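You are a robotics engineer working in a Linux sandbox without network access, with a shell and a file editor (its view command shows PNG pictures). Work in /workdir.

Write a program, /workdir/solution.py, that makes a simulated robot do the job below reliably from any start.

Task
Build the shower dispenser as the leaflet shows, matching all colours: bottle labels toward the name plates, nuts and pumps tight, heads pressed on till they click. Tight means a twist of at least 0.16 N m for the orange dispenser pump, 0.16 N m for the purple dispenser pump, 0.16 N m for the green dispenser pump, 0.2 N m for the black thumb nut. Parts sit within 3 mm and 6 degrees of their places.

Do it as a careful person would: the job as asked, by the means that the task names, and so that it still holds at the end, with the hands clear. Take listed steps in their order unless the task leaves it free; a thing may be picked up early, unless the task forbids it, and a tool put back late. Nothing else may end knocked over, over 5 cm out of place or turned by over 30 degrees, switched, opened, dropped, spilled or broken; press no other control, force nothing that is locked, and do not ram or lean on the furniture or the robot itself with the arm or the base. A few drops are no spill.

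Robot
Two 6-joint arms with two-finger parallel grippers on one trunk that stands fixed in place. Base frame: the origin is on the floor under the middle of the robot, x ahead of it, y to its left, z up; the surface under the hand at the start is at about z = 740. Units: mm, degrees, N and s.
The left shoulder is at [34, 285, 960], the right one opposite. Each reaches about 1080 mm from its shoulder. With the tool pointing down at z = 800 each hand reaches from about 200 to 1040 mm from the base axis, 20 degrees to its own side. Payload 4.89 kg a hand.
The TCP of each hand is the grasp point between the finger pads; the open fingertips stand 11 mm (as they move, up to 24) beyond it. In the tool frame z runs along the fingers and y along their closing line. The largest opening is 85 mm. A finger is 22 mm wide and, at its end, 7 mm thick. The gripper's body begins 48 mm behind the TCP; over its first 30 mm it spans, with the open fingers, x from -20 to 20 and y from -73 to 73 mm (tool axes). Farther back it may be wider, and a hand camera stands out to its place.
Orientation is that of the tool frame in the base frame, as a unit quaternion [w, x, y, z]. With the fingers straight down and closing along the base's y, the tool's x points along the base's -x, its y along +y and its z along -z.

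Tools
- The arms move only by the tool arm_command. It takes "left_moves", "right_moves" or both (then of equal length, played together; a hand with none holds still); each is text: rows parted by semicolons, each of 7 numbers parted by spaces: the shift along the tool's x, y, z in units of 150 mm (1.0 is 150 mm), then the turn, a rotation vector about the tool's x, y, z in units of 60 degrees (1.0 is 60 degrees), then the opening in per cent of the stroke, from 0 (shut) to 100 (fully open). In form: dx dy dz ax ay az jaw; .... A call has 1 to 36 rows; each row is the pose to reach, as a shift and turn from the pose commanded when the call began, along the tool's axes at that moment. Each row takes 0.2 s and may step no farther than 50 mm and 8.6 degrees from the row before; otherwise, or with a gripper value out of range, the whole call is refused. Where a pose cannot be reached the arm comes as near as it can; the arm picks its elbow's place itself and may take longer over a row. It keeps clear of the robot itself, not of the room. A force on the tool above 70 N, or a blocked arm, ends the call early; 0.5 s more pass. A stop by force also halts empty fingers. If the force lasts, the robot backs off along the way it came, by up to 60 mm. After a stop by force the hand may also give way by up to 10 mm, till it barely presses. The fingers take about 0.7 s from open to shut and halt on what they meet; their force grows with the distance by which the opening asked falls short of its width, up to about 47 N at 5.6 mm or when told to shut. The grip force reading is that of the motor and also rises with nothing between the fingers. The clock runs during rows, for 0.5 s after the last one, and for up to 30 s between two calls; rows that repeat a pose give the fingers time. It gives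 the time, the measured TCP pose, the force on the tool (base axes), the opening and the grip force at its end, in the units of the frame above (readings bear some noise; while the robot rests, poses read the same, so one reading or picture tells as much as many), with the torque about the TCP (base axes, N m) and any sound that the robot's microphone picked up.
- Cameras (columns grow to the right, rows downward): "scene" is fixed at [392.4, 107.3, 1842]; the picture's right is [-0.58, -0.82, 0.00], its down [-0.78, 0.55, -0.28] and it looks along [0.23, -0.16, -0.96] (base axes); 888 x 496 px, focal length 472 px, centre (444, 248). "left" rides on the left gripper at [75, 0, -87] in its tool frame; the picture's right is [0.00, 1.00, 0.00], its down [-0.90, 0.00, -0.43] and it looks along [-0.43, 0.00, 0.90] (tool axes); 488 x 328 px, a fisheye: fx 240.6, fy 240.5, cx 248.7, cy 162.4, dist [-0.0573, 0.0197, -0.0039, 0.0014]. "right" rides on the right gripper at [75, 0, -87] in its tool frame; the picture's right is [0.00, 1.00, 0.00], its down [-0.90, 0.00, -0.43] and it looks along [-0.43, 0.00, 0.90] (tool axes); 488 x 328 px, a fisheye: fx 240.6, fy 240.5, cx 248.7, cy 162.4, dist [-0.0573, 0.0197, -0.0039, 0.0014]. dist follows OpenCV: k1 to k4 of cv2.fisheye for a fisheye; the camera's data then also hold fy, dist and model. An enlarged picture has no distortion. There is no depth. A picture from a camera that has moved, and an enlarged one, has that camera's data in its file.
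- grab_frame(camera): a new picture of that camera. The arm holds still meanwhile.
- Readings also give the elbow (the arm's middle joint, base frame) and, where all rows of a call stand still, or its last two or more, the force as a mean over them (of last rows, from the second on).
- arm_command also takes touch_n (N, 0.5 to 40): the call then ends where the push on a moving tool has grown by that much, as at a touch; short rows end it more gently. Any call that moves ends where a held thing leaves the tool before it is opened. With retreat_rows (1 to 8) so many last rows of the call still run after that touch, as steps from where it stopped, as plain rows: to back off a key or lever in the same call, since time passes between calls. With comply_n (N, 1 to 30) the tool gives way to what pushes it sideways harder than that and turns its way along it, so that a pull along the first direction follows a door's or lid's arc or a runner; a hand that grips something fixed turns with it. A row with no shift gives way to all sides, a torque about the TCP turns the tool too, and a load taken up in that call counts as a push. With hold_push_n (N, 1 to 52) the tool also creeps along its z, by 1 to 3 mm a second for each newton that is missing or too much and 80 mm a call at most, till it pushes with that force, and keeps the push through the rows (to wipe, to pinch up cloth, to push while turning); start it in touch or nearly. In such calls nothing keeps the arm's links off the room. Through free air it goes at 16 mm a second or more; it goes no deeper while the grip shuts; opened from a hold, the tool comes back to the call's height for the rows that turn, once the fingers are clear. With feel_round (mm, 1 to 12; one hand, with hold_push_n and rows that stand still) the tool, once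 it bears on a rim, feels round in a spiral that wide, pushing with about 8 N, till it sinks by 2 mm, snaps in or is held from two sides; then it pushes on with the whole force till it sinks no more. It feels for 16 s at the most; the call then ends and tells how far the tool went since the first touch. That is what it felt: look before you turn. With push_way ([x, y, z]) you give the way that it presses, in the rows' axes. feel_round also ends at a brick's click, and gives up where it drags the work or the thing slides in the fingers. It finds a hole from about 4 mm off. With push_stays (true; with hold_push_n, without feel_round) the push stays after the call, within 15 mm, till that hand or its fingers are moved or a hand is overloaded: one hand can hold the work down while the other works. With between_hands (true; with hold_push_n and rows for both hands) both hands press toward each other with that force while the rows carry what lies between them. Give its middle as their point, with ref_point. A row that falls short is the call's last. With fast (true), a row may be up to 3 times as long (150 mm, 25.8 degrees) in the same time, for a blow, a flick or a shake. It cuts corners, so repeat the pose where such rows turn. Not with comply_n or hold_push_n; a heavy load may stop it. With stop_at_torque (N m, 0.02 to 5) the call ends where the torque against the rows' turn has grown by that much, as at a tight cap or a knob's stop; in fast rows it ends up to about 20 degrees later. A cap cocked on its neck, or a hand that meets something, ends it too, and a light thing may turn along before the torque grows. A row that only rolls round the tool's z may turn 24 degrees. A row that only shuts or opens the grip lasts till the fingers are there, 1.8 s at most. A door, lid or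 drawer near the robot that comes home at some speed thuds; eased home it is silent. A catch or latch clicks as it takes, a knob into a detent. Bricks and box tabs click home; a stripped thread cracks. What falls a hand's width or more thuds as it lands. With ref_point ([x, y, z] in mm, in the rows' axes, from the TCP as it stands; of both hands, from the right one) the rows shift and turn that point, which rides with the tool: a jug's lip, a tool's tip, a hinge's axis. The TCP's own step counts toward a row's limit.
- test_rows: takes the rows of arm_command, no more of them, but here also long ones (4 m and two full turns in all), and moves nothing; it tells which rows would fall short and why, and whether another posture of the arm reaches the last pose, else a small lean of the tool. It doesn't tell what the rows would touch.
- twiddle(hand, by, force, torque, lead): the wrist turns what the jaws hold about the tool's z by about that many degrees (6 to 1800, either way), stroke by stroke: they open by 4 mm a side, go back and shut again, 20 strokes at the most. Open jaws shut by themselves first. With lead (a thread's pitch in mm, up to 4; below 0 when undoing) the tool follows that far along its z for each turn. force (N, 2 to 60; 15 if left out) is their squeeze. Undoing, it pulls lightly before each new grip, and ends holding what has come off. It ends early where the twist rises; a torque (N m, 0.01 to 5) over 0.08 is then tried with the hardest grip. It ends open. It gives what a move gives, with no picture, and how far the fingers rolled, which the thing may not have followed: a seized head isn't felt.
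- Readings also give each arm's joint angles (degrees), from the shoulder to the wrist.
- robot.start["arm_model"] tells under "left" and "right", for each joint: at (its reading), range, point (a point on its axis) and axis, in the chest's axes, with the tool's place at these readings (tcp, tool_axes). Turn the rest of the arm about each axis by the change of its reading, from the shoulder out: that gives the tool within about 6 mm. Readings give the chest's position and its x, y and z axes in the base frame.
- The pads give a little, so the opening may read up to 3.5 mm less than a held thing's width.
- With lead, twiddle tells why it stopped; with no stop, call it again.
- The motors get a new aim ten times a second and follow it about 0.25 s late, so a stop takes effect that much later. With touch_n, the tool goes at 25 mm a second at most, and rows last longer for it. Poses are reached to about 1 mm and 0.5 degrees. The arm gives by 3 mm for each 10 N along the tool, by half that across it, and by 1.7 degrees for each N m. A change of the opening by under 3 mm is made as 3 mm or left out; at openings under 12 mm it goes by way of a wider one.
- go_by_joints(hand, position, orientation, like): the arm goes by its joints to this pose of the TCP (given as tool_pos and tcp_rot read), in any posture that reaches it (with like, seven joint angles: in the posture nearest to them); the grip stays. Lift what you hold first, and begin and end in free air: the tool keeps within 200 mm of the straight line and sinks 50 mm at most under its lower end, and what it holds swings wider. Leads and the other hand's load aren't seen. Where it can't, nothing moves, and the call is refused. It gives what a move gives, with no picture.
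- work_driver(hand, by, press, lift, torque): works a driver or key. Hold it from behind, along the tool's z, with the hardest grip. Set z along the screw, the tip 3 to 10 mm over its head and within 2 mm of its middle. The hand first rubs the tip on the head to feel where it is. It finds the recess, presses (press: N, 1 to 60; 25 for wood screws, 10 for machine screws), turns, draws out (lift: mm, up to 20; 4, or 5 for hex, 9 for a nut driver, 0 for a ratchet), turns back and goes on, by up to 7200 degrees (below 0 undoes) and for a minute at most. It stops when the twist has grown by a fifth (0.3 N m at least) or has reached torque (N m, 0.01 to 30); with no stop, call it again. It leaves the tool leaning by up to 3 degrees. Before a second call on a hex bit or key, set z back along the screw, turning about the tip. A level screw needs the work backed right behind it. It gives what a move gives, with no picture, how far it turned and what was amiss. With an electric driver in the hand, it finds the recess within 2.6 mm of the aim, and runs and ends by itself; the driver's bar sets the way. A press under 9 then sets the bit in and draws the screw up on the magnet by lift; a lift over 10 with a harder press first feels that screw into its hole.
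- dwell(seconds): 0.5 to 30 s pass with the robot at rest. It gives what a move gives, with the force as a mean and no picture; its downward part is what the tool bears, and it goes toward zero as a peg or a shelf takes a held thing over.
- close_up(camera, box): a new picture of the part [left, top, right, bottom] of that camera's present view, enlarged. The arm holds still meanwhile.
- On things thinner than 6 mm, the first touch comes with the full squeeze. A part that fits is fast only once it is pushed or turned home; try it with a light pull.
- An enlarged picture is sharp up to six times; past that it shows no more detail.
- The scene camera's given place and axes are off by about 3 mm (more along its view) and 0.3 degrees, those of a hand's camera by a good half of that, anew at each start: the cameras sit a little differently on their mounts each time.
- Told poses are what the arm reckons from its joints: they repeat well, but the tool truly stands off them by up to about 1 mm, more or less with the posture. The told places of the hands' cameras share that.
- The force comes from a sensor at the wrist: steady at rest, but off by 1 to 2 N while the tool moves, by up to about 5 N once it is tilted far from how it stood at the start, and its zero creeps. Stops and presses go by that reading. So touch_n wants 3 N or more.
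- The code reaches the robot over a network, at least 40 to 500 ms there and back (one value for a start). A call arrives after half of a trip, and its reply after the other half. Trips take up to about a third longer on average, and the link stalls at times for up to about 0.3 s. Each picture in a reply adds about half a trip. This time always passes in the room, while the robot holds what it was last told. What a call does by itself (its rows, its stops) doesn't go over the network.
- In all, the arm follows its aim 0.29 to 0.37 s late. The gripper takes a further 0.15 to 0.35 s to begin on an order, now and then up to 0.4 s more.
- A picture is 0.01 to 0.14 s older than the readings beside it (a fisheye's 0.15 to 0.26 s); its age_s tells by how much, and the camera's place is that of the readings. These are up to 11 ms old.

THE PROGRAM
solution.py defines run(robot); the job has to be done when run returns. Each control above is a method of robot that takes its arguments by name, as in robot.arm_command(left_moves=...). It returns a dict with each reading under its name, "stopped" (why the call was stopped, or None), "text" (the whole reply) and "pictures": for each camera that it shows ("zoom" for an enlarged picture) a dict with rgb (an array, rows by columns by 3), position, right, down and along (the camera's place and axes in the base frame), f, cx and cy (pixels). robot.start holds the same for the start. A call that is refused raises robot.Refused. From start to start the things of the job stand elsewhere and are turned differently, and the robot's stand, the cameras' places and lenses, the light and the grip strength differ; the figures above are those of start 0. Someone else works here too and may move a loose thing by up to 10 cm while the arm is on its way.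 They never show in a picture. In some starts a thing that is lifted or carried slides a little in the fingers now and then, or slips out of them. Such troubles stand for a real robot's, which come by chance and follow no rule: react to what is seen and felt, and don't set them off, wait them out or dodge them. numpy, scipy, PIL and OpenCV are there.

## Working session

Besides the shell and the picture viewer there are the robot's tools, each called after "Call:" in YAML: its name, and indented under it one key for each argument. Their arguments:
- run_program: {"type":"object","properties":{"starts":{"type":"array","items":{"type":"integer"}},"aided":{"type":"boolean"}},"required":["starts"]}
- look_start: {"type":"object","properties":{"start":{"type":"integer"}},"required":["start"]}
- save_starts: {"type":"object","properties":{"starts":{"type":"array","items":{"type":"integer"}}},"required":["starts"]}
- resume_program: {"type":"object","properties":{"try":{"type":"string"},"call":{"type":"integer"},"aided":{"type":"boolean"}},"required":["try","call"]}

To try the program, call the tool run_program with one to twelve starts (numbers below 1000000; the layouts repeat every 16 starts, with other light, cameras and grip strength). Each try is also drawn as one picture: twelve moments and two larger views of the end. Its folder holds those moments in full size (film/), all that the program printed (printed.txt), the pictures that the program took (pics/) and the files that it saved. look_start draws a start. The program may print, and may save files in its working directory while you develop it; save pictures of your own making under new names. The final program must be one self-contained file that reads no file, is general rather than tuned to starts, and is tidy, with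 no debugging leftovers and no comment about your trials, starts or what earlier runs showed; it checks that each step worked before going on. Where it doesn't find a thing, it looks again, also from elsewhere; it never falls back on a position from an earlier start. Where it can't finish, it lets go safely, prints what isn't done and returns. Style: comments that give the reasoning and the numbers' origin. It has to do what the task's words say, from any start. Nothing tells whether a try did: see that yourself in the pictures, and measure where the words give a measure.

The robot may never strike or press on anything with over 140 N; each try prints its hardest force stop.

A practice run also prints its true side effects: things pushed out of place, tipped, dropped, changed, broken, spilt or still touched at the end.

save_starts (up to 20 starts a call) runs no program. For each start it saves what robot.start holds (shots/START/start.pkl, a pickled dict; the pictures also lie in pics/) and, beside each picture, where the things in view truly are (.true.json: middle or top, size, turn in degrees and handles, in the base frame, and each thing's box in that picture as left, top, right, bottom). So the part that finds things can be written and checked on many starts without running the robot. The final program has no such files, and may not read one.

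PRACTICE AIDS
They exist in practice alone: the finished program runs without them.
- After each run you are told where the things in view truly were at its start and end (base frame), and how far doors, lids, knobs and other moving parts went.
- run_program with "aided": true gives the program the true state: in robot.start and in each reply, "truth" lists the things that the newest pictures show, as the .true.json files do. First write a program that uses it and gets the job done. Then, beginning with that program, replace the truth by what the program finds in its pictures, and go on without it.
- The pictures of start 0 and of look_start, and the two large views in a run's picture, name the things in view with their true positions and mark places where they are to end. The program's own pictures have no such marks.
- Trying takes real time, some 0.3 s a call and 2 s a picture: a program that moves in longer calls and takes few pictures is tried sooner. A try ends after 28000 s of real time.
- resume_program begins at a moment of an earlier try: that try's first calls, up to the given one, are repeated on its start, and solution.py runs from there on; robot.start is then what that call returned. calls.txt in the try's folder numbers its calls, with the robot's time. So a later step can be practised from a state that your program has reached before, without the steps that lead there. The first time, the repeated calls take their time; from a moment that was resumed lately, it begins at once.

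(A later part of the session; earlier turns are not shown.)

View /tmp/a.png

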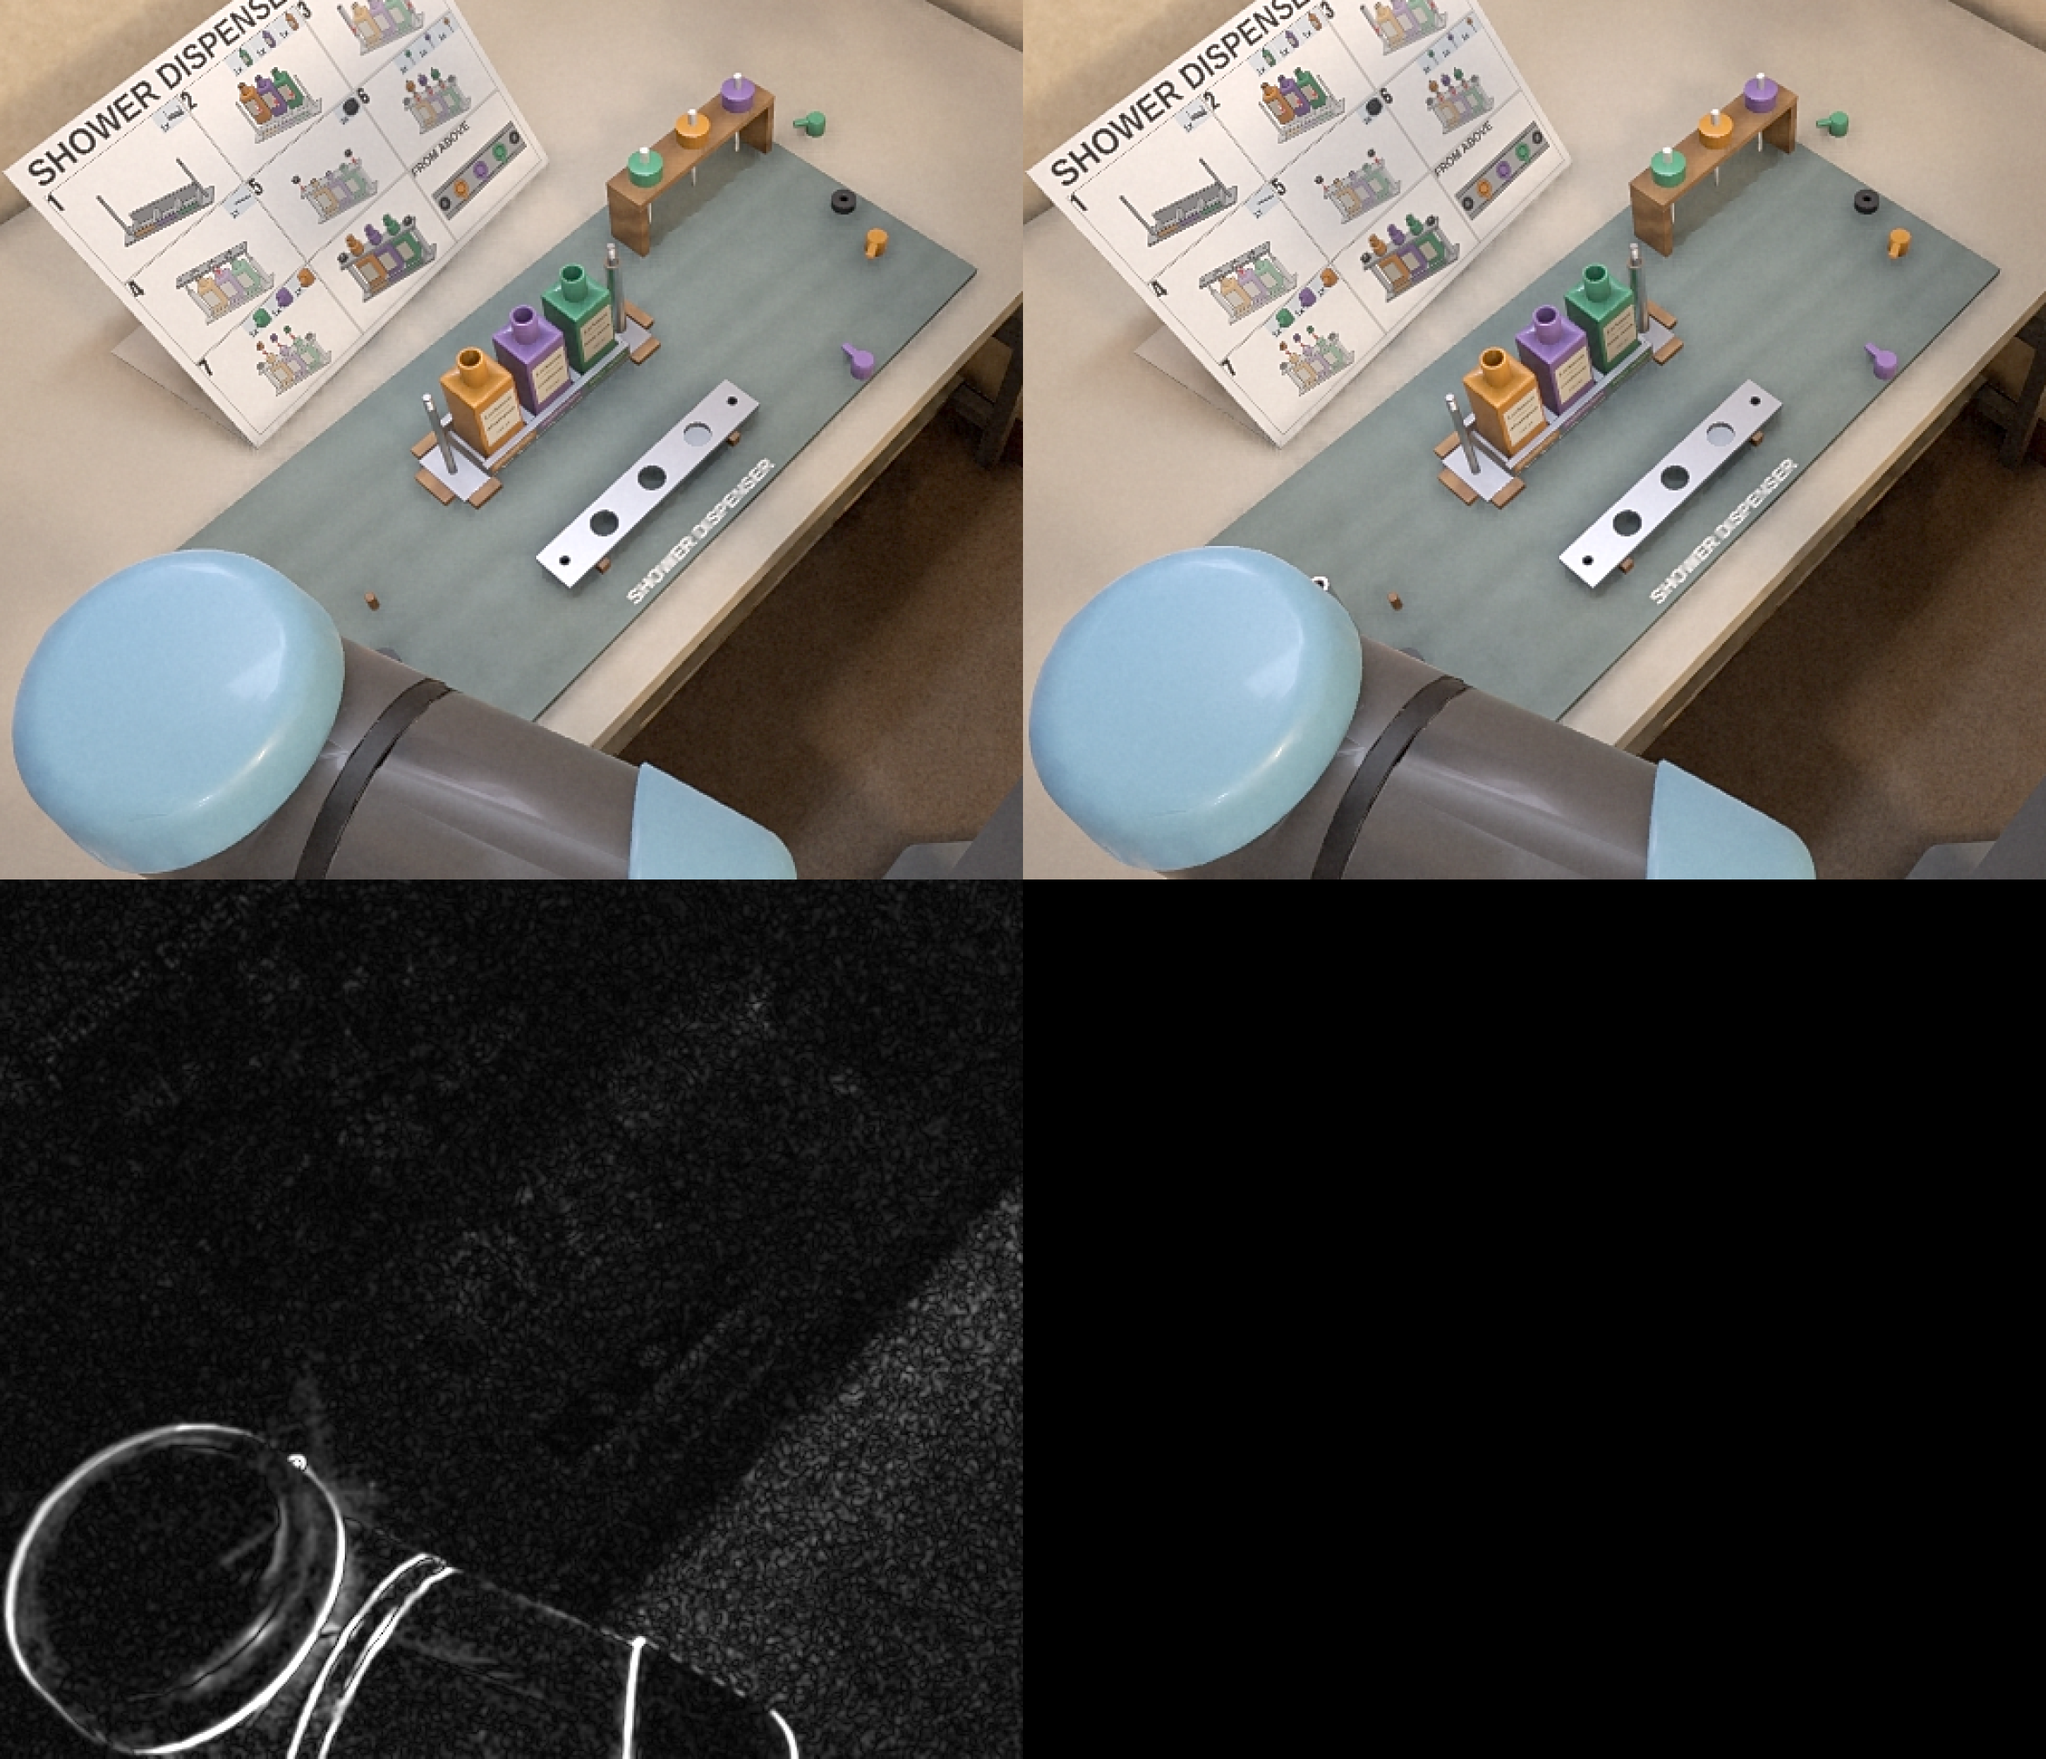

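```bash
cd /workdir; wc -l dev/src/*.py; cat dev/src/60_bench.py
```

```text
   118 dev/src/00_head.py
   224 dev/src/10_shapes.py
   164 dev/src/20_arm.py
   367 dev/src/30_view.py
   261 dev/src/40_recognise.py
   307 dev/src/50_plan.py
   408 dev/src/60_bench.py
   461 dev/src/70_job.py
  2310 total
# ---------------------------------------------------------------------------------------------
# The bench: what is where, and the looking that it takes to know
# ---------------------------------------------------------------------------------------------

KIT = {(shape, colour): 1 for shape in (BOTTLE, PUMP, HEAD) for colour in COLOURS}
KIT.update({(SPACER, None): 2, (BAR, None): 1, (NUT, "black"): 2})
HOLDERS = {SPACER: PEGS_AT, BAR: [BAR_AT], PUMP: RACK_SEATS}
TABLE_HEIGHT = 740.0  # as described; the hand cameras measure it
# Places high over the table, and forward leans, from which the left hand looks for the board.
LOOKOUTS = [((480, 150, 1230), 17), ((540, 60, 1200), 5)]

# Tool poses over the board for the left hand, mirrored for the right: x, y, z, yaw and lean.
# Turning the hand shows how its camera is turned and shifted, leaning it how far forward it sits.
CALIBRATION_POSES = [((-130, 0, 210), 0, (0, 0, 0)), ((-30, 40, 210), -90, (0, 0, 0)),
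                     ((-30, -40, 210), 90, (0, 0, 0)), ((0, 130, 190), 0, (-30, 0, 0)),
                     ((-130, 0, 180), 90, (0, -30, 0))]
# Wide views: two that cover a half of the table, then those that see behind the rack, into the
# far corners and past whatever stands in the way.
SURVEY_POSES = [((-10, 150, 340), 0, (0, 12, 0)), ((-10, 400, 340), 0, (0, 12, 0))]
FURTHER_POSES = [((190, 290, 250), 0, (0, 0, 0)), ((-60, 0, 280), 0, (0, 0, 0)),
                 ((150, 430, 260), 90, (15, 0, 0)), ((-80, 430, 280), 0, (25, 0, 0)),
                 ((120, 60, 230), 0, (0, -10, 0)), ((-160, 270, 230), 0, (0, -15, 0)),
                 ((220, 420, 260), 0, (10, -20, 0))]


def ball(middle, radius):
    return middle + radius * np.vstack([np.eye(3), -np.eye(3), np.zeros(3)])


class Bench:
    def __init__(self, robot):
        self.robot = robot
        self.arms = [Arm(robot, "left"), Arm(robot, "right")]
        self.board = self.leaflet = self.bracket = self.colours = None
        self.loose, self.fitted = [], {}
        self.scene_camera = Camera()
        self.notes = []  # the scene camera's picture and the map before each pick

    # -- The map ------------------------------------------------------------------------------

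    @property
    def floor(self):
        return self.board[2, 3]

    def ground(self):
        return [Thing(BOARD, self.board), Thing(TABLE, self.board)]

    def others(self, without=None):
        things = [Thing(WOODWORK, self.board), Thing(WALLS, self.board), self.leaflet, self.bracket,
                  *self.loose, *self.fitted.values()]
        return [thing for thing in things if thing is not without]

    def of_kind(self, shape, colour):
        return [t for t in self.loose if t.shape is shape and t.colour == colour]

    def missing(self):
        known = collections.Counter((t.shape, t.colour) for t in [*self.loose, *self.fitted.values()])
        return [kind for kind, count in KIT.items() if known[kind] < count]

    def replace(self, old, new):
        self.loose = [t for t in self.loose if t is not old] + ([new] if new else [])
        return new

    # -- Getting about ------------------------------------------------------------------------

    @staticmethod
    def parking(arm):
        """High, beside the trunk: out of the other arm's way and of the scene camera's."""
        return tool_down((330, 370 * arm.sign, 1100))

    def nearest_arm(self, point):
        return self.arms[int(point[1] < self.board[1, 3])]

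    def park(self, arm):
        if norm(arm.T[:3, 3] - self.parking(arm)[:3, 3]) > 20:
            self.travel(arm, self.parking(arm), alone=False)

    def travel(self, arm, goal, opening=FULL_OPEN, load=None, alone=True):
        """Takes the hand to a pose, with the other arm out of the way."""
        if alone:
            self.park(self.arms[arm is self.arms[0]])
        way = self.way_to(arm, goal, opening, load)
        if way is None and arm.way_in:  # out of a tight spot by the way it came
            back, arm.way_in = arm.way_in[::-1], []
            arm.go(*back)
            way = self.way_to(arm, goal, opening, load)
        if way is None:
            arm.mishaps.append(goal)
            raise Trouble(f"no way for the {arm.side} arm")
        arm.way_in = []
        if load is None:
            arm.go(*way, opening=opening)
            arm.way_in = way[-2:]
        else:  # a load stays up, to be let down by touch
            arm.go(*way[:-1])
            arm.way_in = way[-2:-1]

    def way_to(self, arm, goal, opening, load):
        """The corners of a clear way, if need be by the parking place; or None."""
        obstacles = Obstacles(self.ground() + self.others())
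        openings = (arm.width, opening if load is None else arm.width)
        for stops in ([goal], [self.parking(arm), goal]):
            legs = [route(arm, obstacles, self.floor, a, b, openings, load) for a, b in zip([arm.T] + stops, stops)]
            if all(legs):
                return [T for _, corners in legs for T in corners]
        return None

    def over_board(self, arm, place, yaw, lean):
        mirror = vec(1, arm.sign, 1)
        return self.board @ tool_down(mirror * place, yaw * arm.sign, mirror * lean * arm.sign)

    def viewpoint(self, arm, points, screens, earlier, facing):
        """A tool pose from which the camera sees some points unhidden, and from a new side."""
        middle, radius = points.mean(0), np.linalg.norm(points - points.mean(0), axis=1).max()
        obstacles = Obstacles(self.ground() + self.others())
        screens = [t for t in screens if Obstacles([t]).gaps(middle[None], 250.0)[0] < 250]
        points, spread = points[::len(points) // 40 + 1], min(13, 3 + radius / 8)
        yaw_now = yaw_and_lean(arm.T)[0]

        def sides():
            for azimuth, zenith in itertools.product(range(0, 360, 30), (15, 28, 42, 58)):
                way = turn(azimuth * Z) @ turn(zenith * Y) @ Z
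                # The fingertips are 100 mm under the camera, and are to clear a standing bottle.
                eye = middle + way * max(175 + 1.6 * radius, (self.floor + 245 - middle[2]) / way[2])
                apart = min([norm(swing(way, unit(e - middle))) for e in earlier] + [50])
                yield (0.3 * abs(zenith - 28) + (50 - apart)
                       + (0 if facing is None else 200 * max(0, 0.45 - way @ facing))), eye

        def sight_lines(eye):
            entry = np.min([t.entry(eye, points - eye) for t in screens] + [np.full(len(points), np.inf)], 0)
            yield 100 * np.mean(entry < 0.99) + 15 * np.mean(np.isfinite(entry)), eye

        def stances(eye):
            way = unit(middle - eye)
            for yaw, lean in itertools.product(range(-135, 136, 45), (0, 0.5, 1)):
                R = tool_down(eye, yaw, lean * swing(-Z, way))[:3, :3]
                x, y, z = way @ R
                ahead, aside = np.degrees(np.arctan2([-x, abs(y)], z))
                T = pose(eye - R @ CAMERA[:3, 3], R)
                # Between -13 and 37 degrees from the tool's axis no finger is in the picture.
                if -12 + spread < ahead < 37 - spread and aside < 33 and arm.reaches(T):
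                    effort = abs(yaw - yaw_now) / 12 + norm(T[:3, 3] - arm.T[:3, 3]) / 50 + 14 * lean
                    yield effort + arm.dislike(T), T

        def has_room(T):
            if min(obstacles.hand_gap(T, FULL_OPEN), obstacles.arm_gap(arm, T)) > 18:
                yield 0, T

        T = cheapest(sides(), sight_lines, stances, has_room, patience=300)
        if T is None:
            raise Trouble("no place to look from")
        return T

    def study(self, arm, points, subject=None, earlier=(), count=2, facing=None):
        """Adds close views of some points, which belong to the subject if that is on the map."""
        views, screens = list(earlier), self.others(subject)
        middle, radius = points.mean(0), np.linalg.norm(points - points.mean(0), axis=1).max()
        for _ in range(count):
            self.travel(arm, self.viewpoint(arm, points, screens, [v.eye for v in views], facing))
            views.append(arm.look(ball(middle, radius + 28)).behind(screens, self.ground()))
        return views

    def overview(self):
        """The scene camera's picture, with the arms out of its way."""
        for arm in self.arms:
            self.park(arm)
        picture = self.robot.grab_frame(camera="scene")["pictures"]["scene"]
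        return View(picture, self.scene_camera, [thing for arm in self.arms for thing in arm.outline()])

    def take_note(self):
        """Keeps a record of how things stand, to tell later where a lost part has gone."""
        self.notes.append((self.overview().rgb.astype(np.uint8), self.others()))

    # -- First bearings -----------------------------------------------------------------------

    def take_bearings(self):
        """Finds the board, the leaflet and the bracket, and learns the cameras' errors."""
        for arm in self.arms:
            arm.go(at_height(arm.T, max(arm.T[2, 3], 1040)), self.parking(arm), opening=FULL_OPEN)
        scene = self.overview().behind([])
        views = [scene]
        table = np.array([(x, y, TABLE_HEIGHT) for x in (400, 1100) for y in (-520, 520)])
        for place, lean in LOOKOUTS:
            for arm in self.arms:
                arm.camera.error = np.eye(4)
                arm.go(tool_down(vec(1, arm.sign, 1) * place, 0, -lean * Y))
                views.append(arm.look(table).behind([]))
                arm.go(self.parking(arm))
            try:
                self.board = find_board(views, TABLE_HEIGHT + BOARD_THICK)
                self.leaflet = find_leaflet(views, self.board)
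                self.bracket = Thing(BRACKET, self.board @ pose(BRACKET_AT))
                level = np.mean([self.calibrate(arm) for arm in self.arms])
                break
            except Trouble as trouble:
                print(trouble)
                for arm in self.arms:
                    self.park(arm)
        else:
            raise Trouble("nothing can be done without the bracket")
        self.board, self.bracket = at_height(self.board, level), self.bracket.at(at_height(self.bracket.T, level))
        in_scene = fit(Thing(BOARD, self.board), [scene], ON_TABLE, (12, 9, 6, 5)).T
        self.scene_camera.error = inverse(scene.told) @ self.board @ inverse(in_scene) @ scene.told

    def calibrate(self, arm):
        """Learns a hand camera's errors on the bar and the bracket; gives the board's level."""
        views = []
        for stance in CALIBRATION_POSES:
            self.travel(arm, self.over_board(arm, *stance))
            corners = [(x, y, z) for x, z in ((-135, 20), (95, 0), (45, 125)) for y in (-140, 140)]
            views.append(arm.look(apply(self.board, corners)).behind([]))
        both = Thing(Shape([BOARD.blocks[0]], [BAR.marks + BAR_AT, BRACKET.marks + BRACKET_AT], slice(0)), self.board)
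        both = fit(slide(both, views, (24, 24, 0), 2)[0], views, LEVEL, (5, 4, 3))
        bar, bracket = Thing(BAR, both.T @ pose(BAR_AT)), Thing(BRACKET, both.T @ pose(BRACKET_AT))
        bar, = calibrate([bar], views, arm.camera, (4, 3, 2, 1.5))
        bracket = slide(bracket.at(at_height(bracket.T, bar.T[2, 3] - BAR_AT[2])), views, (4, 4, 0), 0.5)[0]
        bar, bracket = calibrate([bar, bracket], views, arm.camera, (1.5, 1.2, 1, 1, 1))
        if support(bracket, views) < 0.5:
            raise Trouble("the bracket is not to be seen")
        self.bracket, self.board = bracket, bracket.T @ pose(-BRACKET_AT)
        bare = apply(self.board, [(x, y, 0) for x in range(-60, -10, 5) for y in range(-120, 121, 10)])
        arm.camera.tint = np.median(np.vstack([sample(v.chroma, v.project(bare)[None])[0] for v in views]), axis=0)
        self.colours = plate_colours(bracket, views[0])
        return self.floor

    # -- Finding parts ------------------------------------------------------------------------

    def at_rest(self, thing, views):
        """Sets a thing exactly upright, if it is nearly so on the board, the table or its holder."""
        T = thing.T
        if thing.shape in (SPACER, BAR) and T[2, 2] < 0:  # these are the same either way up
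            T = T @ pose(2 * thing.shape.bulk, turn(180 * Y))
        levels = self.floor + vec(0, -BOARD_THICK, *[at[2] for at in HOLDERS.get(thing.shape, [])])
        level = levels[np.abs(levels - T[2, 3]).argmin()]
        if tilt_of(T) > 4 or abs(level - T[2, 3]) > 3.5:
            return thing.at(T)
        return fit(thing.at(upright((*T[:2, 3], level), yaw_of(T))), views, ON_TABLE, (1.5, 1, 1))

    def measure(self, arm, thing):
        """Looks closely at a loose thing and updates the map; None if it is not there."""
        views = self.study(arm, thing.points, thing)
        found = None
        if not thing.colour or self.in_holder(thing):
            guess = fit(slide(thing, views, (6, 6, 0), 1.0)[0], views, FREE, CLOSING_IN[2:])
            found = guess if plain_to_see(guess, views) else None
        found = found or recognise(thing.shape, thing.colour, views, thing.middle, self.ground() + self.others(thing))
        found = self.replace(thing, found and self.at_rest(found, views))
        if found and found.shape is BOTTLE:
            found = self.replace(found, self.turned_to_label(arm, found, views))
        return found

    def in_holder(self, thing):
        return any(norm(apply(self.board, at) - thing.T[:3, 3]) < 8 for at in HOLDERS.get(thing.shape, []))

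    def turned_to_label(self, arm, bottle, views):
        """The same bottle, with its frame's x on the side that bears the label."""
        for attempt in range(4):
            signs = label_signs(bottle, views)
            open_sides = [k for k in range(4) if signs[k] is None]
            best = max(range(4), key=lambda k: signs[k] or 0)
            if (signs[best] or 0) > 0.2 or len(open_sides) == 1:
                quarter = best if (signs[best] or 0) > 0.2 else open_sides[0]
                return bottle.at(bottle.T @ upright((0, 0, 0), 90 * quarter))
            normals = [bottle.T[:3, :3] @ turn(90 * k * Z) @ X for k in open_sides or range(4)]
            normals = [n for n in normals if n[2] > -0.7]
            views = self.study(arm, bottle.points, bottle, views, 1, normals[attempt % len(normals)])
        raise Trouble(f"the {bottle.colour} bottle's label is not to be seen")

    def wide_view(self, arm, stance):
        """A view of the table from a stance, drawn in toward the shoulder if out of reach."""
        T, obstacles = self.over_board(arm, *stance), Obstacles(self.others())
        for _ in range(12):
            if arm.reaches(T) and min(obstacles.hand_gap(T, FULL_OPEN), obstacles.arm_gap(arm, T)) > 20:
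                break
            T = shifted(T, 20 * unit(vec(1, 1, 0) * (self.board[:3, 3] + (-400, 200 * arm.sign, 0) - T[:3, 3])))
        self.travel(arm, T)
        corners = [(x, y, 350) for x in (-300, 140) for y in (-230, 230)]
        return arm.look(apply(arm.T, corners))

    def table_in(self, view):
        """A mask of the table, short of its edges and the walls' shadows."""
        x, y, _ = np.moveaxis(apply(inverse(self.board), view.on_level(view.pixels(), self.floor - BOARD_THICK)), 2, 0)
        return (x > TABLE_FRONT + 6) & (x < 500) & (abs(y) < TABLE_SIDE - 40) & ~view.draw(view.hand, 5)

    def sightings(self, view):
        """Patches of colour on the table that no known thing explains: (area, colour, point)."""
        scale = float(view.scale(view.on_level(view.centre, self.floor)))
        found = []
        for colour in sorted({colour for _, colour in self.missing() if colour}):
            alike = [t for t in self.others() if t.shape is not WALLS and (
                colour == "black" or t.colour == colour or t.shape is LEAFLET_ROOM
                or t.shape is (WOODWORK if colour == "orange" else None))]
            plates = [] if len(self.fitted) > 5 else [Thing(Shape(BRACKET.blocks[3:4]), self.bracket.T)]
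            unexplained = (view.paint(colour, scale) > 0.5) & ~view.draw(alike + plates, 3 + 3 * scale)
            for uv, area, mask in blobs(unexplained & self.table_in(view), scale):
                point = view.on_level(uv, self.floor + (45 if area > 1500 else 5))
                merit = nut_likeness(view, mask, point) if colour == "black" else area - 60
                found.append((merit, colour, point))
        return found

    def examine(self, kinds, point, radius, hint=None):
        """Looks closely at a sighting: (thing, its support) if it is a new part of these kinds."""
        try:
            views = self.study(self.nearest_arm(point), ball(point, radius))
        except Trouble as trouble:
            print("passing over a sighting:", trouble)
            return None, 0.0
        for shape, colour in kinds:
            thing = recognise(shape, colour, views, point, self.ground() + self.others(), hint)
            if thing and all(norm(thing.middle - t.middle) > 12 for t in [*self.loose, *self.fitted.values()]):
                return self.at_rest(thing, views), support(thing, views)
        return None, 0.0

    def check_holders(self, views):
        """Puts on the map the spacers, bar and pumps that are in their holders."""
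        for shape, places in HOLDERS.items():
            for place in places:
                T = self.board @ pose(place)
                colours = [colour for s, colour in self.missing() if s is shape]
                if not colours or any(norm(t.T[:3, 3] - T[:3, 3]) < 15 for t in self.loose):
                    continue
                if shape is PUMP:
                    paints = {c: max(paint_on(Thing(PUMP, T, c), v) or 0 for v in views) for c in COLOURS}
                    # The rack's wood has something of orange, so the other colours go first.
                    colour = max(paints, key=lambda c: paints[c] * (0.3 if c == "orange" else 1))
                    if colour not in colours:
                        continue
                self.loose.append(Thing(shape, T, colour if shape is PUMP else None))
                if self.notes:  # by now it may well be empty
                    self.measure(self.nearest_arm(T[:3, 3]), self.loose[-1])

    def follow_colours(self, views):
        """Examines what these views show of the missing parts, the largest first."""
        for thing in self.loose:
            paints = [paint_on(thing, v.behind(self.others(thing))) for v in views if thing.colour]
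            if max((p for p in paints if p is not None), default=1) < 0.1:
                self.replace(thing, None)
        tried = []
        while True:
            fresh = [s for view in views for s in self.sightings(view)
                     if s[0] > 0 and all(s[1] != colour or norm(s[2] - point) > 25 for colour, point in tried)]
            if not fresh:
                return
            merit, colour, point = max(fresh, key=lambda s: s[0])
            tried.append((colour, point))
            kinds = [(shape, colour) for shape in (BOTTLE, NUT, HEAD, PUMP) if (shape, colour) in self.missing()]
            self.replace(None, self.examine(kinds, point, 65 if merit > 1500 else 25)[0])

    def changes(self, shape, colour):
        """Where the table looks different than it did, from the latest note back: (point, hint).

        A pixel's noise is up to 7 %, a part's soft shadow up to 20 %.
        """
        known, told = self.others(), []
        view = self.overview().behind(known, self.ground())
        scale, table = float(view.scale(self.board[:3, 3])), self.table_in(view)
        for earlier, things in self.notes[::-1]:
            # The part may well lie across its old place, so that is left in.
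            moved = [t for these, those in ((known, things), (things, known)) for t in these
                     if all(u.shape is not t.shape or norm(u.middle - t.middle) > 5 for u in those)
                     and (these is known or (t.shape, t.colour) != (shape, colour))]
            change = view.changes(earlier) * table * ~view.draw(moved, 5 * scale)
            patches = [b for b in blobs(change > 0.07, scale, 8) if b[1] > 150 and change[b[2]].max() > 0.2]
            for uv, _, mask in sorted(patches, key=lambda b: -b[1]):
                point = view.eye + view.ray(uv) * (np.median(view.depth[mask]) - 8)
                if all(norm(point - p) > 25 for p in told):
                    told.append(point)
                    close = np.linalg.norm(view.pixels() - uv, axis=2) < (shape.radius + 30) * scale
                    yield point, ([view], [(change > 0.07) & close])

    def follow_changes(self, shape, colour):
        """Seeks a part where the table has changed.

        The bracket's edges can pass for bare metal, but with a support under 0.6.
        """
        best, most = None, 0.0
        for point, hint in itertools.islice(self.changes(shape, colour), 6):
            best, most = max((best, most), self.examine([(shape, colour)], point, shape.radius + 8, hint),
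                             key=lambda find: find[1])
            if most > (0 if colour else 0.62):
                break
        self.replace(None, best)

    def survey(self, wanted):
        """Looks the table over; goes on in further ways while a wanted kind is missing."""
        views = [self.wide_view(arm, stance) for arm in self.arms[::-1] for stance in SURVEY_POSES]
        self.check_holders(views)
        self.follow_colours(views)
        for kind in wanted:
            if self.notes and kind in self.missing():
                self.follow_changes(*kind)
        for stance, arm in itertools.product(FURTHER_POSES, self.arms[::-1]):
            if any(colour and (shape, colour) in self.missing() for shape, colour in wanted):
                self.follow_colours([self.wide_view(arm, stance)])

    def locate(self, shape, colour, near):
        """The loose part of a kind that is nearest to a point, freshly measured."""
        for searched in (False, False, True):
            if not self.of_kind(shape, colour):
                self.survey([(shape, colour)])
                searched = True
            thing = min(self.of_kind(shape, colour), key=lambda t: norm(t.middle - near), default=None)
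            thing = thing and self.measure(self.nearest_arm(thing.middle), thing)
            if thing:
                return thing
            if searched:
                break
        raise Trouble("it is not to be found")
```

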